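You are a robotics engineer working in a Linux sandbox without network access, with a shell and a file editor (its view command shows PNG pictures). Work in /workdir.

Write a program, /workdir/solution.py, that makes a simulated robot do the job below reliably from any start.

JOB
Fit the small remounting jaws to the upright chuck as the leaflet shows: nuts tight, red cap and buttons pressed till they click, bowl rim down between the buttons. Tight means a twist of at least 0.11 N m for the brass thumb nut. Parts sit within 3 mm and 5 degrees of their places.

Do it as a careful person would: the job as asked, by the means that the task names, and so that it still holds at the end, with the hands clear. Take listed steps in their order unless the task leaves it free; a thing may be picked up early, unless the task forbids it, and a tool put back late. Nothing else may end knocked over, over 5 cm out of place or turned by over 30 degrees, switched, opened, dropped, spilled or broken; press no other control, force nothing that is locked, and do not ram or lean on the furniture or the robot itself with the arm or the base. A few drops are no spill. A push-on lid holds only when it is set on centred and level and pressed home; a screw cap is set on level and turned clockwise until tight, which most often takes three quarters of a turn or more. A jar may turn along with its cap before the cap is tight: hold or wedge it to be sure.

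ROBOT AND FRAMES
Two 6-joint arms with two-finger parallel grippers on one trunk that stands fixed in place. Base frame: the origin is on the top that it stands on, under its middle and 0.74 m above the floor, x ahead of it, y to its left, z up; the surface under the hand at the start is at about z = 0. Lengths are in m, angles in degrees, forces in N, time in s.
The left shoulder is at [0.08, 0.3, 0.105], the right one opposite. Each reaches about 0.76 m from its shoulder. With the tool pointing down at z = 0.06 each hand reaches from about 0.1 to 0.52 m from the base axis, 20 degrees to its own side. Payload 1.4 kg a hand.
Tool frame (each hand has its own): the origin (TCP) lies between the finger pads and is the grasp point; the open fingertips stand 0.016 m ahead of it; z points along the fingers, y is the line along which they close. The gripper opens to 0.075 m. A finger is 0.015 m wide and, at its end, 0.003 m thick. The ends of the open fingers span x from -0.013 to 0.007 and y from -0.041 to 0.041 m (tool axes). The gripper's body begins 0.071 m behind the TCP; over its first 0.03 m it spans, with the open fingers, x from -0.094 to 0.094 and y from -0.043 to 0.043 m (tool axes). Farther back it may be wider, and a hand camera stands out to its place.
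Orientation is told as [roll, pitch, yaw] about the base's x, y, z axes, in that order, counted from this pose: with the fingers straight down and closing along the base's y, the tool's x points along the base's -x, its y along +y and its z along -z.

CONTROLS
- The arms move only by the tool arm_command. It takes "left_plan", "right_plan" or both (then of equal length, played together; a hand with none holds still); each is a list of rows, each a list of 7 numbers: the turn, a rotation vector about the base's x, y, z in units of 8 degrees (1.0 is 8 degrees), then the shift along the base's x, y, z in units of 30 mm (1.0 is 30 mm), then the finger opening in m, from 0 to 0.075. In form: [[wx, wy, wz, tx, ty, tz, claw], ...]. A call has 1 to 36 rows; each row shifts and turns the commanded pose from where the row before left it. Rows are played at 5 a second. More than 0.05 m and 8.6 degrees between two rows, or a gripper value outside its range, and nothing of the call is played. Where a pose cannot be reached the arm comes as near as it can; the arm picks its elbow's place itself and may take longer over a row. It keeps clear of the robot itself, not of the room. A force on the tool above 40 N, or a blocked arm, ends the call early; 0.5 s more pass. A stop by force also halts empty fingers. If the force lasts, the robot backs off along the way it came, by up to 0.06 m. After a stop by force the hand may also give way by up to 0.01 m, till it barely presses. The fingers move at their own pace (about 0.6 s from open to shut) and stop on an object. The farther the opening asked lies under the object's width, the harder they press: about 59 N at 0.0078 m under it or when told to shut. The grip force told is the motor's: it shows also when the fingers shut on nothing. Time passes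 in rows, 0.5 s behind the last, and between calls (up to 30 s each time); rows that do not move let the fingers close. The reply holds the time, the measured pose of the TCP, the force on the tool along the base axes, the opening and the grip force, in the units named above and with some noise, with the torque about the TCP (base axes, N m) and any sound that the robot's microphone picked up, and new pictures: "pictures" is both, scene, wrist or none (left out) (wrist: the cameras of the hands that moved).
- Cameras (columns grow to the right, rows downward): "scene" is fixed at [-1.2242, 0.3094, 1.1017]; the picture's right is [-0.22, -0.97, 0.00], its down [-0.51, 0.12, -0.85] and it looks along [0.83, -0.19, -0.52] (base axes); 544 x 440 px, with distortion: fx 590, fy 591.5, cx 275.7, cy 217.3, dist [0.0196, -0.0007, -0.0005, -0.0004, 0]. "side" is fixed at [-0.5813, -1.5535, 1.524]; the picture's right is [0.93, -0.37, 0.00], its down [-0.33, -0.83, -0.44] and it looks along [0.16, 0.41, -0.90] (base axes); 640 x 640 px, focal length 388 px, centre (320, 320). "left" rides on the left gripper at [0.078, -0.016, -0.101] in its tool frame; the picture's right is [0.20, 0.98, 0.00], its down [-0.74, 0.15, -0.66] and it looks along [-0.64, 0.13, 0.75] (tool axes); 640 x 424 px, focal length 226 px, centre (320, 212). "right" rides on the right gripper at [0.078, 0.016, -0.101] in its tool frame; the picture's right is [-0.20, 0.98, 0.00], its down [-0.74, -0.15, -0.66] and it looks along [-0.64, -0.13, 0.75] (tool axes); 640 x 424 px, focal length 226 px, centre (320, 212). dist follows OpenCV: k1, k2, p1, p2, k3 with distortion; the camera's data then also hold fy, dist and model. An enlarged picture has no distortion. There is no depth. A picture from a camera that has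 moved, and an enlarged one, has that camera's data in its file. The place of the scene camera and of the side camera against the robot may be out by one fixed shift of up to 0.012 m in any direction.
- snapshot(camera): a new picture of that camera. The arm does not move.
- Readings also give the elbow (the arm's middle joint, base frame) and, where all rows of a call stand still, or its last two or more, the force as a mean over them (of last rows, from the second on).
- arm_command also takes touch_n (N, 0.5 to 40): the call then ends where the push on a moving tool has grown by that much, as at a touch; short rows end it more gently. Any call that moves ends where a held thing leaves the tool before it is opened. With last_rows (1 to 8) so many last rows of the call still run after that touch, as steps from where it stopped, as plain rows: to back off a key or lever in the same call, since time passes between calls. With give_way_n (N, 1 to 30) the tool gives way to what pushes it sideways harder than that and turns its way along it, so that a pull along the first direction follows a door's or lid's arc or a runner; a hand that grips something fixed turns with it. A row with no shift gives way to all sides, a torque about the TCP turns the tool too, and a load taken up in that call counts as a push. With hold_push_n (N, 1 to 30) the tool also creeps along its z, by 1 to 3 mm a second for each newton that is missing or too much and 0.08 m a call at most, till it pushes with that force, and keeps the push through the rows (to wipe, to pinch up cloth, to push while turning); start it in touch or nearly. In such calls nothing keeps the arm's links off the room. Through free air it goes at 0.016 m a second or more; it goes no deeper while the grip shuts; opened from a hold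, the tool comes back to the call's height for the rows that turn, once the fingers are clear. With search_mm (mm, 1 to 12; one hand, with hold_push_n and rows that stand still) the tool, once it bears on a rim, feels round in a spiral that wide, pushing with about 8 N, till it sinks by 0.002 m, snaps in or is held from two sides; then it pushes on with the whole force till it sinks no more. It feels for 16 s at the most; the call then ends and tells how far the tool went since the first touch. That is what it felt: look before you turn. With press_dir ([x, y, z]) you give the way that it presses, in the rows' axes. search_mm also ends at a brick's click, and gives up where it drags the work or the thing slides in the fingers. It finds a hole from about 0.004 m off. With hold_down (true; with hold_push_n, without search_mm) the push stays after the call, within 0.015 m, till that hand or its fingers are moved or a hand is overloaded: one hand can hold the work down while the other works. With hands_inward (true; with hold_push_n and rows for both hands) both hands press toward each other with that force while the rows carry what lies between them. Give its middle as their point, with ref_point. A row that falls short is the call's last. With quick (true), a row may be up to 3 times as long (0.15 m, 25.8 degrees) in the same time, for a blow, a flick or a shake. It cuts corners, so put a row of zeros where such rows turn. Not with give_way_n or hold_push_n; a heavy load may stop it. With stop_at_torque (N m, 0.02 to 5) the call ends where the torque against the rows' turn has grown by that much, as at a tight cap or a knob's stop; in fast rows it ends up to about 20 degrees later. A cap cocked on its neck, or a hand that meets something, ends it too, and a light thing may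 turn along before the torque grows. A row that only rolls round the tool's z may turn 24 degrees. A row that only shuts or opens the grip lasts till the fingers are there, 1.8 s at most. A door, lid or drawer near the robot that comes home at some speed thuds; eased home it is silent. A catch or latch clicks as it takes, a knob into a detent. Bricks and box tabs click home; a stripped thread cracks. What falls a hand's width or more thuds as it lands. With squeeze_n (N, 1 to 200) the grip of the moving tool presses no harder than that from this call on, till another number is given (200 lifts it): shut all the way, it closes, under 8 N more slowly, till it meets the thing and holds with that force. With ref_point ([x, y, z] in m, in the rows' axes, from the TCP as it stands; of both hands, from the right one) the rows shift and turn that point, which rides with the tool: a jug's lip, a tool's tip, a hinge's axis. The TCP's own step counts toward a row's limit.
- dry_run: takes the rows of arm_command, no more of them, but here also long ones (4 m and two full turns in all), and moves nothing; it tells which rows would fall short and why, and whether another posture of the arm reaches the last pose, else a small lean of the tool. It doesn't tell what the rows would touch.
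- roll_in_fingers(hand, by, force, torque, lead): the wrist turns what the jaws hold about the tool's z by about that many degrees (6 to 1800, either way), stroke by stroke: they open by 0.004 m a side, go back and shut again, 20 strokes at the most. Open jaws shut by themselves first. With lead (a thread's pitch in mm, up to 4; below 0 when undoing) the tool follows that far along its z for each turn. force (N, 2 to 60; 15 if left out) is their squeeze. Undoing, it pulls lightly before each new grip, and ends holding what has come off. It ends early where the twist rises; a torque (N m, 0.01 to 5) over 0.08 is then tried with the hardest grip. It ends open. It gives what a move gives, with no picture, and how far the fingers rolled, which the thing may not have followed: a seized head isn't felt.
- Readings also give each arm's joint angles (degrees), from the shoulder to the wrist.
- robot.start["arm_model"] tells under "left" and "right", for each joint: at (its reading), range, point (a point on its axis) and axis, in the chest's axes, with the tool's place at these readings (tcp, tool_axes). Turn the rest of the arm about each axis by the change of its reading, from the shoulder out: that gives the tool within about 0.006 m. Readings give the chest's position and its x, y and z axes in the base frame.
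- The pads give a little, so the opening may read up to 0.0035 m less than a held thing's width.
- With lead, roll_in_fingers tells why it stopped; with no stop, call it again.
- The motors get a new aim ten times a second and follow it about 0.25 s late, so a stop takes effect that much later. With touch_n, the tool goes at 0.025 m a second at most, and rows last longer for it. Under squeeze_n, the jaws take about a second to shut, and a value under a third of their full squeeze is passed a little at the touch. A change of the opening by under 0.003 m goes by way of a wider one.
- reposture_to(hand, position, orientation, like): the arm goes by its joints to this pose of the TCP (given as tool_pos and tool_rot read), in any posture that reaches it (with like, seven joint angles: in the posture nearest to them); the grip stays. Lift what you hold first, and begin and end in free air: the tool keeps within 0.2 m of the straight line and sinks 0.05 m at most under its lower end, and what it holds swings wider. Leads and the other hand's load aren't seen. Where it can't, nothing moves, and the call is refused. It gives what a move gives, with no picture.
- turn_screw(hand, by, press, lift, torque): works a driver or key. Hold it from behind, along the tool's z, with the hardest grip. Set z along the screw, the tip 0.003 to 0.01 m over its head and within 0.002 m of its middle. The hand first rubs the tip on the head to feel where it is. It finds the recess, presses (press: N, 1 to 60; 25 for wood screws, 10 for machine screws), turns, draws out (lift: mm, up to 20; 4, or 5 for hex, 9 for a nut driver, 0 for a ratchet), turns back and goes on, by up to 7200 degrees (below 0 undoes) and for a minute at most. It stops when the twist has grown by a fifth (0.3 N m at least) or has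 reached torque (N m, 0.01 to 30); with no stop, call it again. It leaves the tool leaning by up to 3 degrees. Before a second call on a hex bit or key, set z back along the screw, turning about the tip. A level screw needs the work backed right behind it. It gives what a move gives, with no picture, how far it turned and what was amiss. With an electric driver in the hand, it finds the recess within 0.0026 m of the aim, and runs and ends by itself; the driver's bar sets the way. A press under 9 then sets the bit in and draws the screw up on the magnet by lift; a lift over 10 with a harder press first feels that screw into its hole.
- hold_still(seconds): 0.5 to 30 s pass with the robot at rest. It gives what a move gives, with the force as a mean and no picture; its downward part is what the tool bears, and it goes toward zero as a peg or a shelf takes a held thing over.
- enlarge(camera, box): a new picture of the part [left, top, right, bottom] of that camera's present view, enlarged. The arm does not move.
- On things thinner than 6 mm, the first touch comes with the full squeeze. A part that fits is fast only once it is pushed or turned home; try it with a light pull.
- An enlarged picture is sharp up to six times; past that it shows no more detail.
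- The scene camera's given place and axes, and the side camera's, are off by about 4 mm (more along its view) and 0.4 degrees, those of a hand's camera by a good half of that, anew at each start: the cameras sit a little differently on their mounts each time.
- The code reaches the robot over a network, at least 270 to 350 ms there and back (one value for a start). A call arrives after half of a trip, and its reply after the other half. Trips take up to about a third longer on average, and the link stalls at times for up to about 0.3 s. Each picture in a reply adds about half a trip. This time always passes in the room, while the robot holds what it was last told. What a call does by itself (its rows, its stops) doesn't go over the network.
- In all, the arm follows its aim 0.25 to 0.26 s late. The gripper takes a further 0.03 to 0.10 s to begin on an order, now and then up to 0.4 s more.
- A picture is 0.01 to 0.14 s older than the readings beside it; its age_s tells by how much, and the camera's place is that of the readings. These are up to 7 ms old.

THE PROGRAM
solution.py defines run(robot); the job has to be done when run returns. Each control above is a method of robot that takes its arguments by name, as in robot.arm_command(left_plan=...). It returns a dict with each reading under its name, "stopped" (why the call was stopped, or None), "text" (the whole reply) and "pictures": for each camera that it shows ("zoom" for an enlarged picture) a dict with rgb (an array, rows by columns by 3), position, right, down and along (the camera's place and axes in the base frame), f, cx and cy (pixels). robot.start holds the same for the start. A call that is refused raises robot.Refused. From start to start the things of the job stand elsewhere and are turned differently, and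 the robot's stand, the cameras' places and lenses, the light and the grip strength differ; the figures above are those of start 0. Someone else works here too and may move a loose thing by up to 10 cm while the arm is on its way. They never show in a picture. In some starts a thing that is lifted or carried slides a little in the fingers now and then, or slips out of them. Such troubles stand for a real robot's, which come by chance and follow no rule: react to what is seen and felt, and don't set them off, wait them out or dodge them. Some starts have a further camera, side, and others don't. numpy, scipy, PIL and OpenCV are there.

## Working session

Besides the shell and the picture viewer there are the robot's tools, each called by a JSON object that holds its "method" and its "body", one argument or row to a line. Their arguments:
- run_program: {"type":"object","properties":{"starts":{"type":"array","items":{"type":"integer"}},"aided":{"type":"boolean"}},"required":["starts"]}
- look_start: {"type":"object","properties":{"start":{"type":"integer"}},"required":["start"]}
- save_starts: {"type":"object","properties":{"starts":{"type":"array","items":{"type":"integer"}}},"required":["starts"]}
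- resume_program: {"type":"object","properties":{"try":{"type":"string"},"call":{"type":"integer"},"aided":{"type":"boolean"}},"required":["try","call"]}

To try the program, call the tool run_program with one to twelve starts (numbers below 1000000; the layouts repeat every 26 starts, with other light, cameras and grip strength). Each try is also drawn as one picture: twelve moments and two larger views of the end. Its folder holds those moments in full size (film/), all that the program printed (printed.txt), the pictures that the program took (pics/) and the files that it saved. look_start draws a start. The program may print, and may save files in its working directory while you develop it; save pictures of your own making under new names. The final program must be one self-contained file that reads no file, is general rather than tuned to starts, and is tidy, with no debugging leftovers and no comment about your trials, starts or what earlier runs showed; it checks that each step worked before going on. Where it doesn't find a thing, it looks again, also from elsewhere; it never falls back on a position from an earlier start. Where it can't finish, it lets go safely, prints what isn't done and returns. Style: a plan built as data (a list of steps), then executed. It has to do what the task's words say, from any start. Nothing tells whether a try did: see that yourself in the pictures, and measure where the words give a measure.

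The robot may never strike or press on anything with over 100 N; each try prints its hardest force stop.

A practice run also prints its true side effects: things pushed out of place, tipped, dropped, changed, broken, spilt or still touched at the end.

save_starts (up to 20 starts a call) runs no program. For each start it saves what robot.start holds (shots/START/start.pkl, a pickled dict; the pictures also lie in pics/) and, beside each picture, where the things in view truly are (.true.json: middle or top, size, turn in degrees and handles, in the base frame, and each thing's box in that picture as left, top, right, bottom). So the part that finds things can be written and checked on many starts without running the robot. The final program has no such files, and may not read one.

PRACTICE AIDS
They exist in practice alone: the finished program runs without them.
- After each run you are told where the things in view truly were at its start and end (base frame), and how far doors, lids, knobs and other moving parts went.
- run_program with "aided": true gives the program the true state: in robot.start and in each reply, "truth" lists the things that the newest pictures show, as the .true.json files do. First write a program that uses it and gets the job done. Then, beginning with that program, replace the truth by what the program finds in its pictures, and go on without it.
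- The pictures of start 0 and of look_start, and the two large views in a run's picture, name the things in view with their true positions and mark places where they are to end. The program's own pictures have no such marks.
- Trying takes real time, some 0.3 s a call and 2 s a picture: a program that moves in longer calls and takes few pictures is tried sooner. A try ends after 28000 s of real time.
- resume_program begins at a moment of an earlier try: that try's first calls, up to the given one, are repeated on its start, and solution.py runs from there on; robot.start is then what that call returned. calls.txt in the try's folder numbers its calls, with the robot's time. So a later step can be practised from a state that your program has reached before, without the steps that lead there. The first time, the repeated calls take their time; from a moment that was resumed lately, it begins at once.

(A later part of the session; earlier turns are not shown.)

{"method": "run_program", "body": {
  "starts": [212,213,214,215,216,217,218,219,220,221,222,223]
}}

```text
start 212: the program ran to its end; ended at 1393 s after 704 calls; force stops 0; side effects: none; picture: runs/055_start212/film.png
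truly, at the start (base frame, m): small plywood quarter middle [0.195, -0.144, 0.006], turned -130.0 degrees; small plywood quarter middle [0.221, -0.362, 0.006], turned 139.0 degrees; small plywood quarter middle [0.455, -0.424, 0.006], turned 105.0 degrees; small plywood quarter middle [0.458, -0.112, 0.006], turned -127.0 degrees; rough ash bowl middle [0.474, 0.219, 0.032], turned 87.0 degrees; red dust cap middle [0.216, 0.009, 0.023], turned -112.0 degrees; brass thumb nut middle [0.24, 0.191, 0.025], turned -163.0 degrees; black jaw button middle [0.278, 0.164, 0.021], turned -112.0 degrees; black jaw button middle [0.317, 0.149, 0.021], turned -112.0 degrees; brass thumb nut middle [0.224, 0.141, 0.025], turned -112.0 degrees; black jaw button middle [0.263, 0.125, 0.021], turned -112.0 degrees; black jaw button middle [0.302, 0.11, 0.021], turned -112.0 degrees; brass thumb nut middle [0.208, 0.102, 0.025], turned -112.0 degrees; black jaw button middle [0.247, 0.087, 0.021], turned -112.0 degrees; black jaw button middle [0.286, 0.071, 0.021], turned -112.0 degrees; brass thumb nut middle [0.192, 0.063, 0.025], turned -112.0 degrees
truly, at the end (base frame, m): small plywood quarter middle [0.29, -0.16, 0.078], turned 90.0 degrees; small plywood quarter middle [0.406, -0.16, 0.078], turned -89.0 degrees; small plywood quarter middle [0.348, -0.102, 0.078], turned 1.0 degrees; small plywood quarter middle [0.348, -0.218, 0.078], turned 180.0 degrees; rough ash bowl middle [0.349, -0.16, 0.116], turned 44.0 degrees; red dust cap middle [0.348, -0.16, 0.069], turned -139.0 degrees; brass thumb nut middle [0.348, -0.114, 0.091], turned 175.0 degrees; black jaw button middle [0.274, -0.13, 0.087], turned -148.0 degrees; black jaw button middle [0.317, -0.087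, 0.087], turned -133.0 degrees; brass thumb nut middle [0.394, -0.16, 0.091], turned -123.0 degrees; black jaw button middle [0.422, -0.19, 0.087], turned -148.0 degrees; black jaw button middle [0.421, -0.129, 0.087], turned -148.0 degrees; brass thumb nut middle [0.302, -0.16, 0.091], turned -134.0 degrees; black jaw button middle [0.317, -0.234, 0.087], turned -148.0 degrees; black jaw button middle [0.378, -0.086, 0.087], turned -132.0 degrees; brass thumb nut middle [0.348, -0.206, 0.091], turned -152.0 degrees
Trouble: the right hand stopped: stopped in row 5 (right hand): the held thing left the tool; the commanded pose is now the measured one
All steps are done.

start 213: the program ran to its end; ended at 1346 s after 729 calls; force stops 0; side effects: none; picture: runs/055_start213/film.png
truly, at the start (base frame, m): small plywood quarter middle [0.124, -0.096, 0.006], turned 32.0 degrees; small plywood quarter middle [0.295, -0.296, 0.006], turned -168.0 degrees; small plywood quarter middle [0.46, -0.362, 0.006], turned -56.0 degrees; small plywood quarter middle [0.469, -0.04, 0.006], turned -78.0 degrees; rough ash bowl middle [0.496, 0.202, 0.032], turned -3.0 degrees; black jaw button middle [0.356, 0.209, 0.021], turned -90.0 degrees; black jaw button middle [0.356, 0.167, 0.021], turned -90.0 degrees; black jaw button middle [0.356, 0.125, 0.021], turned -90.0 degrees; black jaw button middle [0.356, 0.083, 0.021], turned -90.0 degrees; button board middle [0.314, 0.125, 0.009], turned -90.0 degrees; leaflet middle [0.643, -0.16, 0.133], turned -90.0 degrees; padauk wedge middle [0.363, -0.615, 0.012], turned -90.0 degrees; maple wedge middle [0.293, -0.615, 0.012], turned -90.0 degrees; walnut floor disc middle [0.503, -0.65, 0.012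], turned -90.0 degrees; maple wedge middle [0.363, -0.7, 0.012], turned -90.0 degrees; walnut wedge middle [0.293, -0.7, 0.012], turned -90.0 degrees
truly, at the end (base frame, m): small plywood quarter middle [0.29, -0.16, 0.078], turned 90.0 degrees; small plywood quarter middle [0.348, -0.218, 0.078], turned -180.0 degrees; small plywood quarter middle [0.348, -0.102, 0.078], turned 0.0 degrees; small plywood quarter middle [0.406, -0.16, 0.078], turned -89.0 degrees; rough ash bowl middle [0.348, -0.16, 0.116], turned -48.0 degrees; black jaw button middle [0.421, -0.129, 0.087], turned -127.0 degrees; black jaw button middle [0.317, -0.234, 0.087], turned -143.0 degrees
All steps are done.

start 214: the program ran to its end; ended at 1453 s after 784 calls; force stops 0; side effects: none; picture: runs/055_start214/film.png
truly, at the start (base frame, m): small plywood quarter middle [0.23, -0.296, 0.006], turned -36.0 degrees; small plywood quarter middle [0.392, -0.282, 0.006], turned -96.0 degrees; small plywood quarter middle [0.492, -0.273, 0.006], turned -86.0 degrees; small plywood quarter middle [0.471, 0.088, 0.006], turned -103.0 degrees; rough ash bowl middle [0.538, 0.305, 0.032], turned -83.0 degrees; red dust cap middle [0.185, 0.112, 0.023], turned -128.0 degrees; black jaw button middle [0.288, 0.245, 0.021], turned -128.0 degrees; black jaw button middle [0.321, 0.22, 0.021], turned -128.0 degrees; brass thumb nut middle [0.229, 0.238, 0.025], turned -128.0 degrees; black jaw button middle [0.262, 0.212, 0.021], turned -128.0 degrees; black jaw button middle [0.296, 0.187, 0.021], turned -128.0 degrees; brass thumb nut middle [0.203, 0.204, 0.025], turned -128.0 degrees; black jaw button middle [0.237, 0.179, 0.021], turned -128.0 degrees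; black jaw button middle [0.27, 0.153, 0.021], turned -128.0 degrees; brass thumb nut middle [0.178, 0.171, 0.025], turned -128.0 degrees; black jaw button middle [0.211, 0.146, 0.021], turned -128.0 degrees
truly, at the end (base frame, m): small plywood quarter middle [0.29, -0.06, 0.078], turned 90.0 degrees; small plywood quarter middle [0.406, -0.06, 0.078], turned -89.0 degrees; small plywood quarter middle [0.348, -0.118, 0.078], turned -180.0 degrees; small plywood quarter middle [0.348, -0.002, 0.078], turned 1.0 degrees; rough ash bowl middle [0.347, -0.058, 0.116], turned -143.0 degrees; red dust cap middle [0.348, -0.06, 0.069], turned -157.0 degrees; black jaw button middle [0.274, -0.091, 0.087], turned -180.0 degrees; black jaw button middle [0.378, 0.014, 0.087], turned -150.0 degrees; black jaw button middle [0.274, -0.03, 0.087], turned -150.0 degrees; black jaw button middle [0.317, 0.013, 0.087], turned -150.0 degrees; black jaw button middle [0.318, -0.134, 0.087], turned -166.0 degrees; black jaw button middle [0.421, -0.029, 0.087], turned -165.0 degrees
Trouble: the right hand doesn't get to its place
Trouble: the right hand doesn't get to its place
All steps are done.

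start 215: the program ran to its end; ended at 1424 s after 742 calls; force stops 0; side effects: none; picture: runs/055_start215/film.png
truly, at the start (base frame, m): small plywood quarter middle [0.321, -0.284, 0.006], turned 151.0 degrees; small plywood quarter middle [0.189, -0.043, 0.006], turned -132.0 degrees; small plywood quarter middle [0.48, -0.294, 0.006], turned -89.0 degrees; small plywood quarter middle [0.454, 0.05, 0.006], turned -37.0 degrees; rough ash bowl middle [0.611, 0.301, 0.032], turned -104.0 degrees; black jaw button middle [0.295, 0.313, 0.021], turned -96.0 degrees; black jaw button middle [0.337, 0.309, 0.021], turned -96.0 degrees; black jaw button middle [0.333, 0.267, 0.021], turned -96.0 degrees; brass thumb nut middle [0.231, 0.23, 0.025], turned -96.0 degrees; black jaw button middle [0.329, 0.225, 0.021], turned -96.0 degrees; brass thumb nut middle [0.241, 0.192, 0.025], turned -96.0 degrees; black jaw button middle [0.324, 0.184, 0.021], turned -96.0 degrees; button board middle [0.287, 0.23, 0.009], turned -96.0 degrees; padauk wedge middle [0.363, -0.515, 0.012], turned -90.0 degrees; maple wedge middle [0.293, -0.515, 0.012], turned -90.0 degrees; walnut floor disc middle [0.503, -0.55, 0.012], turned -90.0 degrees
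truly, at the end (base frame, m): small plywood quarter middle [0.348, -0.118, 0.078], turned 180.0 degrees; small plywood quarter middle [0.406, -0.06, 0.078], turned -90.0 degrees; small plywood quarter middle [0.29, -0.06, 0.078], turned 90.0 degrees; small plywood quarter middle [0.348, -0.002, 0.078], turned 0.0 degrees; rough ash bowl middle [0.347, -0.059, 0.116], turned -148.0 degrees; black jaw button middle [0.274, -0.09, 0.087], turned -162.0 degrees; black jaw button middle [0.317, -0.134, 0.087], turned -148.0 degrees; black jaw button middle [0.422, -0.029, 0.087], turned -132.0 degrees; brass thumb nut middle [0.302, -0.06, 0.091], turned -135.0 degrees; black jaw button middle [0.378, 0.014, 0.087], turned -117.0 degrees; brass thumb nut middle [0.348, -0.106, 0.091], turned -125.0 degrees; black jaw button middle [0.378, -0.134, 0.087], turned -133.0 degrees
All steps are done.

start 216: the program ran to its end; ended at 1362 s after 747 calls; force stops 0; side effects: none; picture: runs/055_start216/film.png
truly, at the start (base frame, m): small plywood quarter middle [0.2, -0.43, 0.006], turned -21.0 degrees; small plywood quarter middle [0.209, -0.108, 0.006], turned 6.0 degrees; small plywood quarter middle [0.389, -0.408, 0.006], turned -79.0 degrees; small plywood quarter middle [0.194, 0.017, 0.006], turned 14.0 degrees; rough ash bowl middle [0.539, 0.247, 0.032], turned -84.0 degrees; red dust cap middle [0.36, 0.027, 0.023], turned -90.0 degrees; brass thumb nut middle [0.319, 0.195, 0.025], turned -90.0 degrees; black jaw button middle [0.361, 0.195, 0.021], turned -90.0 degrees; black jaw button middle [0.403, 0.194, 0.021], turned -90.0 degrees; brass thumb nut middle [0.318, 0.153, 0.025], turned -90.0 degrees; black jaw button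 middle [0.36, 0.153, 0.021], turned -90.0 degrees; black jaw button middle [0.402, 0.152, 0.021], turned -90.0 degrees; brass thumb nut middle [0.318, 0.111, 0.025], turned -90.0 degrees; black jaw button middle [0.36, 0.111, 0.021], turned -90.0 degrees; black jaw button middle [0.402, 0.11, 0.021], turned -90.0 degrees; brass thumb nut middle [0.318, 0.069, 0.025], turned -90.0 degrees
truly, at the end (base frame, m): small plywood quarter middle [0.406, -0.16, 0.078], turned -90.0 degrees; small plywood quarter middle [0.348, -0.102, 0.078], turned 0.0 degrees; small plywood quarter middle [0.348, -0.218, 0.078], turned -180.0 degrees; small plywood quarter middle [0.29, -0.16, 0.078], turned 90.0 degrees; rough ash bowl middle [0.348, -0.161, 0.116], turned -128.0 degrees; red dust cap middle [0.348, -0.16, 0.069], turned -135.0 degrees; brass thumb nut middle [0.394, -0.16, 0.091], turned -118.0 degrees; black jaw button middle [0.379, -0.086, 0.087], turned -129.0 degrees; black jaw button middle [0.274, -0.129, 0.087], turned -142.0 degrees; brass thumb nut middle [0.348, -0.114, 0.091], turned -118.0 degrees; black jaw button middle [0.379, -0.234, 0.087], turned -127.0 degrees; black jaw button middle [0.318, -0.086, 0.087], turned -112.0 degrees; brass thumb nut middle [0.302, -0.16, 0.091], turned -70.0 degrees; black jaw button middle [0.318, -0.234, 0.087], turned -158.0 degrees; black jaw button middle [0.421, -0.129, 0.087], turned -128.0 degrees; brass thumb nut middle [0.348, -0.206, 0.091], turned -132.0 degrees
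Trouble: the fingers missed a cap
Trouble: the right hand stopped: stopped in row 7 (right hand): the held thing left the tool; the commanded pose is now the measured one
Trouble: the right hand stopped: stopped in row 5 (right hand): the held thing left the tool; the commanded pose is now the measured one
All steps are done.

start 217: the program ran to its end; ended at 1399 s after 713 calls; force stops 0; side effects: none; picture: runs/055_start217/film.png
truly, at the start (base frame, m): small plywood quarter middle [0.204, -0.068, 0.006], turned -34.0 degrees; small plywood quarter middle [0.298, -0.353, 0.006], turned -98.0 degrees; small plywood quarter middle [0.423, -0.357, 0.006], turned -121.0 degrees; small plywood quarter middle [0.199, 0.099, 0.006], turned 100.0 degrees; rough ash bowl middle [0.587, 0.172, 0.032], turned -105.0 degrees; red dust cap middle [0.369, -0.003, 0.023], turned -91.0 degrees; brass thumb nut middle [0.329, 0.165, 0.025], turned -91.0 degrees; black jaw button middle [0.371, 0.165, 0.021], turned -91.0 degrees; black jaw button middle [0.413, 0.164, 0.021], turned -91.0 degrees; brass thumb nut middle [0.329, 0.123, 0.025], turned -91.0 degrees; black jaw button middle [0.371, 0.123, 0.021], turned -91.0 degrees; black jaw button middle [0.413, 0.122, 0.021], turned -91.0 degrees; brass thumb nut middle [0.328, 0.081, 0.025], turned -91.0 degrees; black jaw button middle [0.37, 0.081, 0.021], turned -91.0 degrees; black jaw button middle [0.412, 0.08, 0.021], turned -91.0 degrees; brass thumb nut middle [0.328, 0.039, 0.025], turned -91.0 degrees
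truly, at the end (base frame, m): small plywood quarter middle [0.348, -0.218, 0.078], turned -180.0 degrees; small plywood quarter middle [0.348, -0.102, 0.078], turned 0.0 degrees; small plywood quarter middle [0.406, -0.16, 0.078], turned -90.0 degrees; small plywood quarter middle [0.29, -0.16, 0.078], turned 90.0 degrees; rough ash bowl middle [0.348, -0.159, 0.116], turned -149.0 degrees; red dust cap middle [0.348, -0.16, 0.069], turned -104.0 degrees; brass thumb nut middle [0.394, -0.16, 0.091], turned -116.0 degrees; black jaw button middle [0.378, -0.086, 0.087], turned -113.0 degrees; black jaw button middle [0.317, -0.086, 0.087], turned -127.0 degrees; brass thumb nut middle [0.348, -0.114, 0.091], turned -115.0 degrees; black jaw button middle [0.422, -0.13, 0.087], turned -128.0 degrees; black jaw button middle [0.274, -0.13, 0.087], turned -128.0 degrees; brass thumb nut middle [0.348, -0.206, 0.091], turned -114.0 degrees; black jaw button middle [0.379, -0.234, 0.087], turned -128.0 degrees; black jaw button middle [0.274, -0.191, 0.087], turned -113.0 degrees; brass thumb nut middle [0.302, -0.16, 0.091], turned -98.0 degrees
Trouble: a nut doesn't hold in its place
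All steps are done.

start 218: the program ran to its end; ended at 1437 s after 731 calls; force stops 0; side effects: none; picture: runs/055_start218/film.png
truly, at the start (base frame, m): small plywood quarter middle [0.185, -0.143, 0.006], turned 18.0 degrees; small plywood quarter middle [0.268, -0.337, 0.006], turned -171.0 degrees; small plywood quarter middle [0.453, -0.202, 0.006], turned -78.0 degrees; small plywood quarter middle [0.464, 0.134, 0.006], turned -67.0 degrees; rough ash bowl middle [0.547, 0.349, 0.032], turned -75.0 degrees; red dust cap middle [0.232, 0.14, 0.023], turned -124.0 degrees; black jaw button middle [0.326, 0.279, 0.021], turned -124.0 degrees; black jaw button middle [0.361, 0.256, 0.021], turned -124.0 degrees; black jaw button middle [0.337, 0.221, 0.021], turned -124.0 degrees; button board middle [0.279, 0.21, 0.009], turned -124.0 degrees; padauk wedge middle [0.363, -0.515, 0.012], turned -90.0 degrees; maple wedge middle [0.293, -0.515, 0.012], turned -90.0 degrees; walnut floor disc middle [0.503, -0.55, 0.012], turned -90.0 degrees; maple wedge middle [0.363, -0.6, 0.012], turned -90.0 degrees; leaflet middle [0.643, -0.06, 0.133], turned -90.0 degrees; walnut wedge middle [0.293, -0.6, 0.012], turned -90.0 degrees
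truly, at the end (base frame, m): small plywood quarter middle [0.29, -0.06, 0.078], turned 90.0 degrees; small plywood quarter middle [0.406, -0.06, 0.078], turned -90.0 degrees; small plywood quarter middle [0.348, -0.118, 0.078], turned 180.0 degrees; small plywood quarter middle [0.348, -0.002, 0.078], turned 1.0 degrees; rough ash bowl middle [0.347, -0.059, 0.116], turned -122.0 degrees; red dust cap middle [0.348, -0.06, 0.069], turned -155.0 degrees; black jaw button middle [0.421, -0.029, 0.087], turned -162.0 degrees; black jaw button middle [0.317, -0.134, 0.087], turned -163.0 degrees; black jaw button middle [0.378, 0.014, 0.087], turned -148.0 degrees; black jaw button middle [0.274, -0.091, 0.087], turned -178.0 degrees; black jaw button middle [0.317, 0.014, 0.087], turned -147.0 degrees; black jaw button middle [0.378, -0.134, 0.087], turned -163.0 degrees
Trouble: a quarter is not where it was
All steps are done.

start 219: the program ran to its end; ended at 1524 s after 806 calls; force stops 0; side effects: none; picture: runs/055_start219/film.png
truly, at the start (base frame, m): small plywood quarter middle [0.252, -0.19, 0.006], turned -68.0 degrees; small plywood quarter middle [0.386, -0.306, 0.006], turned -122.0 degrees; small plywood quarter middle [0.501, -0.26, 0.006], turned -90.0 degrees; small plywood quarter middle [0.173, 0.066, 0.006], turned -36.0 degrees; rough ash bowl middle [0.586, 0.323, 0.032], turned -96.0 degrees; red dust cap middle [0.36, 0.094, 0.023], turned -94.0 degrees; brass thumb nut middle [0.33, 0.265, 0.025], turned -94.0 degrees; black jaw button middle [0.372, 0.262, 0.021], turned -94.0 degrees; black jaw button middle [0.414, 0.259, 0.021], turned -94.0 degrees; brass thumb nut middle [0.327, 0.223, 0.025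], turned -94.0 degrees; black jaw button middle [0.369, 0.22, 0.021], turned -94.0 degrees; black jaw button middle [0.411, 0.217, 0.021], turned -94.0 degrees; brass thumb nut middle [0.324, 0.181, 0.025], turned -94.0 degrees; black jaw button middle [0.366, 0.178, 0.021], turned -94.0 degrees; black jaw button middle [0.408, 0.175, 0.021], turned -94.0 degrees; brass thumb nut middle [0.321, 0.139, 0.025], turned -94.0 degrees
truly, at the end (base frame, m): small plywood quarter middle [0.348, -0.118, 0.078], turned 180.0 degrees; small plywood quarter middle [0.406, -0.06, 0.078], turned -89.0 degrees; small plywood quarter middle [0.29, -0.06, 0.078], turned 90.0 degrees; small plywood quarter middle [0.348, -0.002, 0.078], turned 1.0 degrees; rough ash bowl middle [0.347, -0.059, 0.116], turned -142.0 degrees; black jaw button middle [0.317, -0.134, 0.087], turned -132.0 degrees; black jaw button middle [0.274, -0.091, 0.087], turned -147.0 degrees; brass thumb nut middle [0.394, -0.06, 0.091], turned -107.0 degrees; black jaw button middle [0.421, -0.029, 0.087], turned -117.0 degrees; brass thumb nut middle [0.348, -0.106, 0.091], turned -113.0 degrees; black jaw button middle [0.378, 0.014, 0.087], turned -102.0 degrees
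All steps are done.

start 220: the program ran to its end; ended at 1443 s after 731 calls; force stops 0; side effects: none; picture: runs/055_start220/film.png
truly, at the start (base frame, m): small plywood quarter middle [0.143, -0.162, 0.006], turned 128.0 degrees; small plywood quarter middle [0.324, -0.236, 0.006], turned -110.0 degrees; small plywood quarter middle [0.437, -0.316, 0.006], turned -96.0 degrees; small plywood quarter middle [0.466, 0.178, 0.006], turned -100.0 degrees; rough ash bowl middle [0.399, 0.381, 0.032], turned -107.0 degrees; red dust cap middle [0.273, 0.04, 0.023], turned -84.0 degrees; brass thumb nut middle [0.214, 0.203, 0.025], turned -84.0 degrees; black jaw button middle [0.256, 0.207, 0.021], turned -84.0 degrees; black jaw button middle [0.298, 0.212, 0.021], turned -84.0 degrees; brass thumb nut middle [0.218, 0.161, 0.025], turned -84.0 degrees; black jaw button middle [0.26, 0.165, 0.021], turned -84.0 degrees; black jaw button middle [0.302, 0.17, 0.021], turned -84.0 degrees; brass thumb nut middle [0.223, 0.119, 0.025], turned -84.0 degrees; black jaw button middle [0.265, 0.124, 0.021], turned -84.0 degrees; black jaw button middle [0.306, 0.128, 0.021], turned -84.0 degrees; brass thumb nut middle [0.227, 0.077, 0.025], turned -84.0 degrees
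truly, at the end (base frame, m): small plywood quarter middle [0.29, -0.06, 0.078], turned 90.0 degrees; small plywood quarter middle [0.406, -0.06, 0.078], turned -90.0 degrees; small plywood quarter middle [0.348, -0.118, 0.078], turned -180.0 degrees; small plywood quarter middle [0.348, -0.002, 0.078], turned 1.0 degrees; rough ash bowl middle [0.348, -0.061, 0.116], turned 180.0 degrees; black jaw button middle [0.317, 0.013, 0.087], turned -104.0 degrees; black jaw button middle [0.274, -0.091, 0.087], turned -136.0 degrees; black jaw button middle [0.422, -0.029, 0.087], turned -105.0 degrees; black jaw button middle [0.378, 0.014, 0.087], turned -91.0 degrees; black jaw button middle [0.318, -0.134, 0.087], turned -107.0 degrees; black jaw button middle [0.274, -0.029, 0.087], turned -106.0 degrees
All steps are done.

start 221: the program ran to its end; ended at 1445 s after 745 calls; force stops 0; side effects: none; picture: runs/055_start221/film.png
truly, at the start (base frame, m): small plywood quarter middle [0.146, -0.188, 0.006], turned 4.0 degrees; small plywood quarter middle [0.299, -0.244, 0.006], turned -96.0 degrees; small plywood quarter middle [0.401, -0.26, 0.006], turned -90.0 degrees; small plywood quarter middle [0.368, 0.193, 0.006], turned -87.0 degrees; rough ash bowl middle [0.504, 0.3, 0.032], turned -96.0 degrees; red dust cap middle [0.238, 0.105, 0.023], turned -85.0 degrees; button board middle [0.231, 0.189, 0.009], turned -85.0 degrees; leaflet middle [0.543, -0.06, 0.133], turned -90.0 degrees; walnut floor disc middle [0.403, -0.55, 0.012], turned -90.0 degrees; padauk wedge middle [0.263, -0.515, 0.012], turned -90.0 degrees; maple wedge middle [0.193, -0.515, 0.012], turned -90.0 degrees; maple wedge middle [0.263, -0.6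, 0.012], turned -90.0 degrees; walnut wedge middle [0.193, -0.6, 0.012], turned -90.0 degrees
truly, at the end (base frame, m): small plywood quarter middle [0.306, -0.06, 0.078], turned -90.0 degrees; small plywood quarter middle [0.248, -0.118, 0.078], turned 180.0 degrees; small plywood quarter middle [0.19, -0.06, 0.078], turned 90.0 degrees; small plywood quarter middle [0.248, -0.002, 0.078], turned 0.0 degrees; rough ash bowl middle [0.248, -0.06, 0.116], turned -157.0 degrees; red dust cap middle [0.248, -0.06, 0.069], turned -101.0 degrees; black jaw button middle [0.279, 0.014, 0.087], turned -124.0 degrees; black jaw button middle [0.174, -0.09, 0.087], turned -139.0 degrees; black jaw button middle [0.322, -0.029, 0.087], turned -110.0 degrees; black jaw button middle [0.217, -0.134, 0.087], turned -124.0 degrees; black jaw button middle [0.322, -0.091, 0.087], turned -109.0 degrees
Trouble: a quarter is not where it was
Trouble: the left hand can't get there
Trouble: the left hand can't get there
Trouble: a nut is not where it was
Trouble: a button is not where it was
All steps are done.

start 222: the program ran to its end; ended at 1399 s after 723 calls; force stops 0; side effects: none; picture: runs/055_start222/film.png
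truly, at the start (base frame, m): small plywood quarter middle [0.144, -0.162, 0.006], turned 169.0 degrees; small plywood quarter middle [0.397, -0.254, 0.006], turned 155.0 degrees; small plywood quarter middle [0.452, -0.063, 0.006], turned 109.0 degrees; small plywood quarter middle [0.459, 0.142, 0.006], turned -60.0 degrees; rough ash bowl middle [0.449, 0.335, 0.032], turned -107.0 degrees; red dust cap middle [0.178, -0.007, 0.023], turned -123.0 degrees; brass thumb nut middle [0.234, 0.157, 0.025], turned -123.0 degrees; brass thumb nut middle [0.211, 0.121, 0.025], turned -123.0 degrees; black jaw button middle [0.246, 0.099, 0.021], turned -123.0 degrees; brass thumb nut middle [0.188, 0.086, 0.025], turned -123.0 degrees; black jaw button middle [0.224, 0.063, 0.021], turned -123.0 degrees; black jaw button middle [0.259, 0.04, 0.021], turned -123.0 degrees; brass thumb nut middle [0.165, 0.051, 0.025], turned -123.0 degrees; black jaw button middle [0.201, 0.028, 0.021], turned -123.0 degrees; black jaw button middle [0.236, 0.005, 0.021], turned -123.0 degrees; padauk wedge middle [0.363, -0.515, 0.012], turned -90.0 degrees
truly, at the end (base frame, m): small plywood quarter middle [0.29, -0.06, 0.078], turned 90.0 degrees; small plywood quarter middle [0.406, -0.06, 0.078], turned -89.0 degrees; small plywood quarter middle [0.348, -0.118, 0.078], turned 180.0 degrees; small plywood quarter middle [0.348, -0.002, 0.078], turned 0.0 degrees; rough ash bowl middle [0.348, -0.06, 0.116], turned -152.0 degrees; red dust cap middle [0.348, -0.06, 0.069], turned -153.0 degrees; black jaw button middle [0.421, -0.029, 0.087], turned -145.0 degrees; black jaw button middle [0.422, -0.09, 0.087], turned -160.0 degrees; black jaw button middle [0.274, -0.09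, 0.087], turned -146.0 degrees; black jaw button middle [0.317, -0.134, 0.087], turned -145.0 degrees; black jaw button middle [0.378, 0.014, 0.087], turned -100.0 degrees; black jaw button middle [0.379, -0.134, 0.087], turned -161.0 degrees
All steps are done.

start 223: the program ran to its end; ended at 1354 s after 705 calls; force stops 0; side effects: none; picture: runs/055_start223/film.png
truly, at the start (base frame, m): small plywood quarter middle [0.159, -0.399, 0.006], turned -175.0 degrees; small plywood quarter middle [0.315, -0.351, 0.006], turned 118.0 degrees; small plywood quarter middle [0.469, -0.36, 0.006], turned -84.0 degrees; small plywood quarter middle [0.428, 0.055, 0.006], turned -82.0 degrees; rough ash bowl middle [0.541, 0.245, 0.032], turned -96.0 degrees; red dust cap middle [0.297, 0.046, 0.023], turned -79.0 degrees; brass thumb nut middle [0.223, 0.202, 0.025], turned -79.0 degrees; black jaw button middle [0.264, 0.211, 0.021], turned -79.0 degrees; black jaw button middle [0.305, 0.219, 0.021], turned -79.0 degrees; brass thumb nut middle [0.231, 0.161, 0.025], turned -79.0 degrees; black jaw button middle [0.272, 0.169, 0.021], turned -79.0 degrees; black jaw button middle [0.313, 0.178, 0.021], turned -79.0 degrees; brass thumb nut middle [0.239, 0.12, 0.025], turned -79.0 degrees; black jaw button middle [0.28, 0.128, 0.021], turned -79.0 degrees; black jaw button middle [0.322, 0.137, 0.021], turned -79.0 degrees; brass thumb nut middle [0.248, 0.079, 0.025], turned -79.0 degrees
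truly, at the end (base frame, m): small plywood quarter middle [0.29, -0.16, 0.078], turned 90.0 degrees; small plywood quarter middle [0.348, -0.218, 0.078], turned -180.0 degrees; small plywood quarter middle [0.348, -0.102, 0.078], turned 0.0 degrees; small plywood quarter middle [0.406, -0.16, 0.078], turned -89.0 degrees; rough ash bowl middle [0.349, -0.161, 0.116], turned -142.0 degrees; red dust cap middle [0.348, -0.16, 0.069], turned -108.0 degrees; brass thumb nut middle [0.348, -0.114, 0.091], turned -119.0 degrees; black jaw button middle [0.317, -0.086, 0.087], turned -101.0 degrees; black jaw button middle [0.274, -0.129, 0.087], turned -131.0 degrees; brass thumb nut middle [0.394, -0.16, 0.091], turned -101.0 degrees; black jaw button middle [0.422, -0.129, 0.087], turned -116.0 degrees; black jaw button middle [0.379, -0.086, 0.087], turned -101.0 degrees; brass thumb nut middle [0.302, -0.16, 0.091], turned -87.0 degrees; black jaw button middle [0.318, -0.234, 0.087], turned -131.0 degrees; black jaw button middle [0.379, -0.234, 0.087], turned -131.0 degrees; brass thumb nut middle [0.348, -0.206, 0.091], turned -100.0 degrees
All steps are done.
```

```bash
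cd /workdir && ls -la solution.py && wc -l solution.py && python3 tidy.py; ls runs | tail -15; ls runs/055_start216 runs/055_start216/film | head -50
```

```text
-rw-r--r-- 1 agent agent 94521 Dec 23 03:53 solution.py
1926 solution.py
1927 lines
052_start211
053_start211
054_start211
055_start212
055_start213
055_start214
055_start215
055_start216
055_start217
055_start218
055_start219
055_start220
055_start221
055_start222
055_start223
runs/055_start216:
calls.txt
film
film.png
pics
printed.txt
solution.py

runs/055_start216/film:
00_0s.png
01_54s.png
02_98s.png
03_152s.png
04_223s.png
05_319s.png
06_452s.png
07_617s.png
08_852s.png
09_998s.png
10_1167s.png
11_1362s.png
```

```bash
cd /workdir && for d in runs/055_*; do echo "== $d"; cat $d/printed.txt | tail -30; done
```

```text
== runs/055_start212
Trouble: the right hand stopped: stopped in row 5 (right hand): the held thing left the tool; the commanded pose is now the measured one
All steps are done.
== runs/055_start213
All steps are done.
== runs/055_start214
Trouble: the right hand doesn't get to its place
Trouble: the right hand doesn't get to its place
All steps are done.
== runs/055_start215
All steps are done.
== runs/055_start216
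Trouble: the fingers missed a cap
Trouble: the right hand stopped: stopped in row 7 (right hand): the held thing left the tool; the commanded pose is now the measured one
Trouble: the right hand stopped: stopped in row 5 (right hand): the held thing left the tool; the commanded pose is now the measured one
All steps are done.
== runs/055_start217
Trouble: a nut doesn't hold in its place
All steps are done.
== runs/055_start218
Trouble: a quarter is not where it was
All steps are done.
== runs/055_start219
All steps are done.
== runs/055_start220
All steps are done.
== runs/055_start221
Trouble: a quarter is not where it was
Trouble: the left hand can't get there
Trouble: the left hand can't get there
Trouble: a nut is not where it was
Trouble: a button is not where it was
All steps are done.
== runs/055_start222
All steps are done.
== runs/055_start223
All steps are done.
```

```bash
cd /workdir && cmp solution.py runs/055_start216/solution.py && echo same; ls start0/pics; ls
```

```text
same
000_left.json
000_left.png
000_right.json
000_right.png
000_scene.json
000_scene.png
000_side.json
000_side.png
__pycache__
build.sh
clicks.py
devv.py
ed.py
lay.py
lay2.py
lg.sh
mont.py
old
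pecks.py
pics
runs
sheet.py
shots
sm.py
solution.py
src
src_old_013
src_old_023
src_old_026
src_old_034
src_old_037
src_old_042
src_old_044
src_old_052
start0
t1.py
t10.py
t11.py
t12.py
t13.py
t14.py
t15.py
t16.py
t17.py
t18.py
t19.py
t2.py
t20.py
t21.py
t22.py
t23.py
t24.py
t25.py
t26.py
t27.py
t28.py
t29.py
t3.py
t30.py
t31.py
t4.py
t40.py
t41.py
t42.py
t43.py
t5.py
t6.py
t7.py
t8.py
t9.py
tidy.py
v
v.png
x
```

View /workdir/runs/055_start216/film.png

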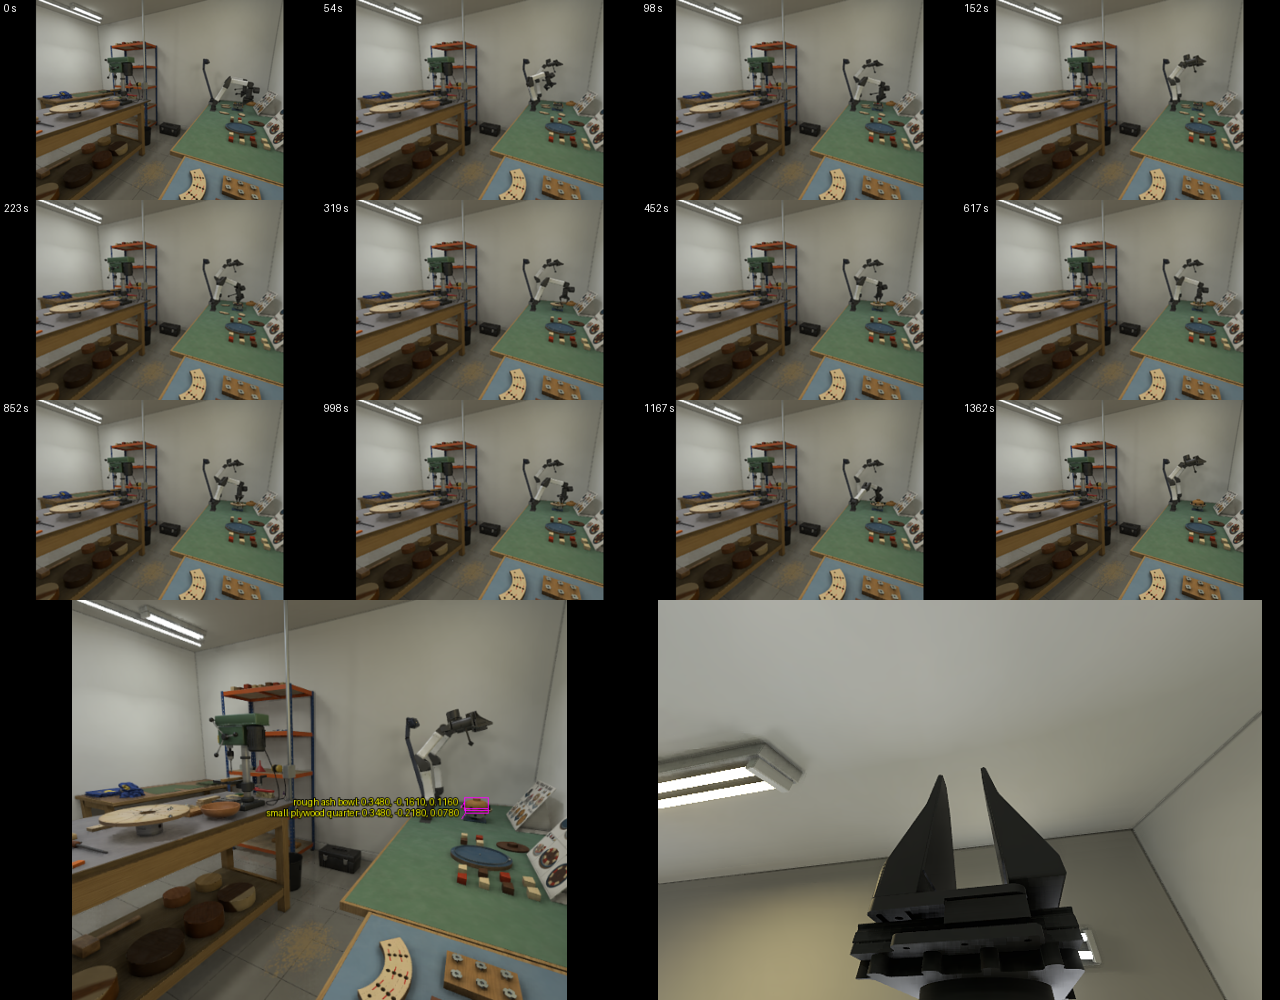

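```bash
cd /workdir && for d in runs/055_*; do echo "== $d $(ls $d/pics/*.png | wc -l)"; ls $d/pics/*.png | tail -8 | xargs -n1 basename | tr '\n' ' '; echo; done; tail -30 runs/055_start216/calls.txt | cut -c1-200
```

```text
== runs/055_start212 294
750_left.png 751_zoom.png 752_left.png 754_zoom.png 755_left.png 756_zoom.png 761_left.png 762_zoom.png 
== runs/055_start213 302
777_left.png 778_zoom.png 779_left.png 780_zoom.png 781_left.png 782_zoom.png 787_left.png 788_zoom.png 
== runs/055_start214 312
830_left.png 831_zoom.png 832_left.png 833_zoom.png 834_left.png 835_zoom.png 840_left.png 842_zoom.png 
== runs/055_start215 318
788_left.png 789_zoom.png 790_left.png 791_zoom.png 792_left.png 793_zoom.png 799_left.png 800_zoom.png 
== runs/055_start216 326
791_left.png 792_zoom.png 793_left.png 794_zoom.png 795_left.png 796_zoom.png 801_left.png 802_zoom.png 
== runs/055_start217 303
759_left.png 760_zoom.png 761_left.png 762_zoom.png 763_left.png 764_zoom.png 770_left.png 771_zoom.png 
== runs/055_start218 299
779_left.png 780_zoom.png 781_left.png 782_zoom.png 783_left.png 784_zoom.png 789_left.png 790_zoom.png 
== runs/055_start219 360
854_left.png 855_zoom.png 856_left.png 857_zoom.png 858_left.png 859_zoom.png 864_left.png 865_zoom.png 
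== runs/055_start220 302
778_left.png 779_zoom.png 780_left.png 781_zoom.png 782_left.png 783_zoom.png 788_left.png 789_zoom.png 
== runs/055_start221 302
789_left.png 790_zoom.png 793_left.png 794_zoom.png 795_left.png 796_zoom.png 801_left.png 802_zoom.png 
== runs/055_start222 273
765_left.png 766_zoom.png 769_left.png 771_zoom.png 772_left.png 773_zoom.png 778_left.png 779_zoom.png 
== runs/055_start223 294
750_left.png 751_zoom.png 752_left.png 753_zoom.png 754_left.png 755_zoom.png 760_left.png 761_zoom.png 
718 1312.7 s arm_command
719 1314.7 s arm_command
720 1315.1 s enlarge
721 1315.8 s dry_run
722 1322.2 s arm_command
723 1322.7 s enlarge
724 1324.8 s arm_command
725 1326.7 s arm_command
726 1327.1 s enlarge
727 1329.1 s arm_command
728 1329.4 s dry_run
729 1336.3 s arm_command
730 1336.8 s enlarge
731 1338.7 s arm_command
732 1339.1 s enlarge
733 1340.8 s arm_command
734 1341.2 s enlarge
735 1342.8 s arm_command
736 1343.3 s enlarge
737 1344.9 s arm_command
738 1345.3 s enlarge
739 1347.0 s arm_command
740 1347.4 s enlarge
741 1349.5 s arm_command
742 1351.7 s arm_command
743 1352.8 s arm_command
744 1354.2 s arm_command
745 1356.2 s arm_command
746 1356.6 s enlarge
747 1362.2 s arm_command
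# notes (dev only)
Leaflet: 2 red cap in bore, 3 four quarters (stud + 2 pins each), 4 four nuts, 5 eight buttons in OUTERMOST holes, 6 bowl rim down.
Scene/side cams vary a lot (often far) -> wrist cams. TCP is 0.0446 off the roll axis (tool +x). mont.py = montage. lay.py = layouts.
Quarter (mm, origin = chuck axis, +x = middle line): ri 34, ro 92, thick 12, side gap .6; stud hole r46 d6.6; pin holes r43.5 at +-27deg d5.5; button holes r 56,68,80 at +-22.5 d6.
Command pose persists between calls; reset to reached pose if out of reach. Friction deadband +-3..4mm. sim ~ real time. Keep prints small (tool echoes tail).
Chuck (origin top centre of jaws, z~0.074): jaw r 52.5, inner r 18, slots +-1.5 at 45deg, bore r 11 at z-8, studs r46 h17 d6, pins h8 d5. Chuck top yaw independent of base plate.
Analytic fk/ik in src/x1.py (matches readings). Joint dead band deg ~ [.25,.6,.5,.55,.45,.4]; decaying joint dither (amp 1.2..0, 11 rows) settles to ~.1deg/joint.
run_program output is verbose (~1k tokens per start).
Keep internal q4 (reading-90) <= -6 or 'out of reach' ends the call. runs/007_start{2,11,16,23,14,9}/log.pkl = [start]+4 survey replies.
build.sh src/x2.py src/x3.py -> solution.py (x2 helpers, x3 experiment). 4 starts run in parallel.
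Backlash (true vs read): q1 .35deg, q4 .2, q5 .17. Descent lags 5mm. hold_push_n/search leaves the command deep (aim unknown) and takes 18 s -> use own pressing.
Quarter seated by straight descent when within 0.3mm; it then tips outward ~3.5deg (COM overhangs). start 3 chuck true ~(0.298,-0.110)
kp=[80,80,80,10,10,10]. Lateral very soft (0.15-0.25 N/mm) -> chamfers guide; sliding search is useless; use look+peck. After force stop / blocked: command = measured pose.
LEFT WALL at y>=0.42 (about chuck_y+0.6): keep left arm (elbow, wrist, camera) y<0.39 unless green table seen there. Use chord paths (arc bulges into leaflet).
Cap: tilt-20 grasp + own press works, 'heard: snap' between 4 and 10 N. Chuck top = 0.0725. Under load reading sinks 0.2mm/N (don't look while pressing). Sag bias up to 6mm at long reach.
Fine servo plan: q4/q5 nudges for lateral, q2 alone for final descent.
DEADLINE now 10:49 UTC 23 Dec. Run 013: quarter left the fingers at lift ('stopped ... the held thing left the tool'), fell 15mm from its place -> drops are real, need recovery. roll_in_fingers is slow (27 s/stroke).
Chuck typ. (0.35,-0.15) or (0.35,-0.05). tints vs table green (logR/G, logB/G, logG): quarter(.33,-.03,.4) board(.48,-.22,-.1) bowl(.52,-.37,.08) plate(.03,.33,-.5) dark(.21,.19,-.85) cap(1.3,.05,-.7) nut(.47,-.84,.15)
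```

```bash
cd /workdir && cat > t50.py <<'E'
import glob, sys
from PIL import Image, ImageDraw
tiles=[]
for d in sorted(glob.glob('runs/055_*')):
    z=sorted(glob.glob(d+'/pics/*_zoom.png'), key=lambda p:int(p.split('/')[-1].split('_')[0]))[-1]
    im=Image.open(z).convert('RGB'); im.thumbnail((480,400))
    t=Image.new('RGB',(480,400)); t.paste(im,(0,0)); ImageDraw.Draw(t).text((4,4),d[-3:],fill='yellow')
    tiles.append(t)
M=Image.new('RGB',(1920,1200))
for i,t in enumerate(tiles): M.paste(t,((i%4)*480,(i//4)*400))
M.save('v/end055.png')
E
python3 t50.py
```

```text
(no output)
```

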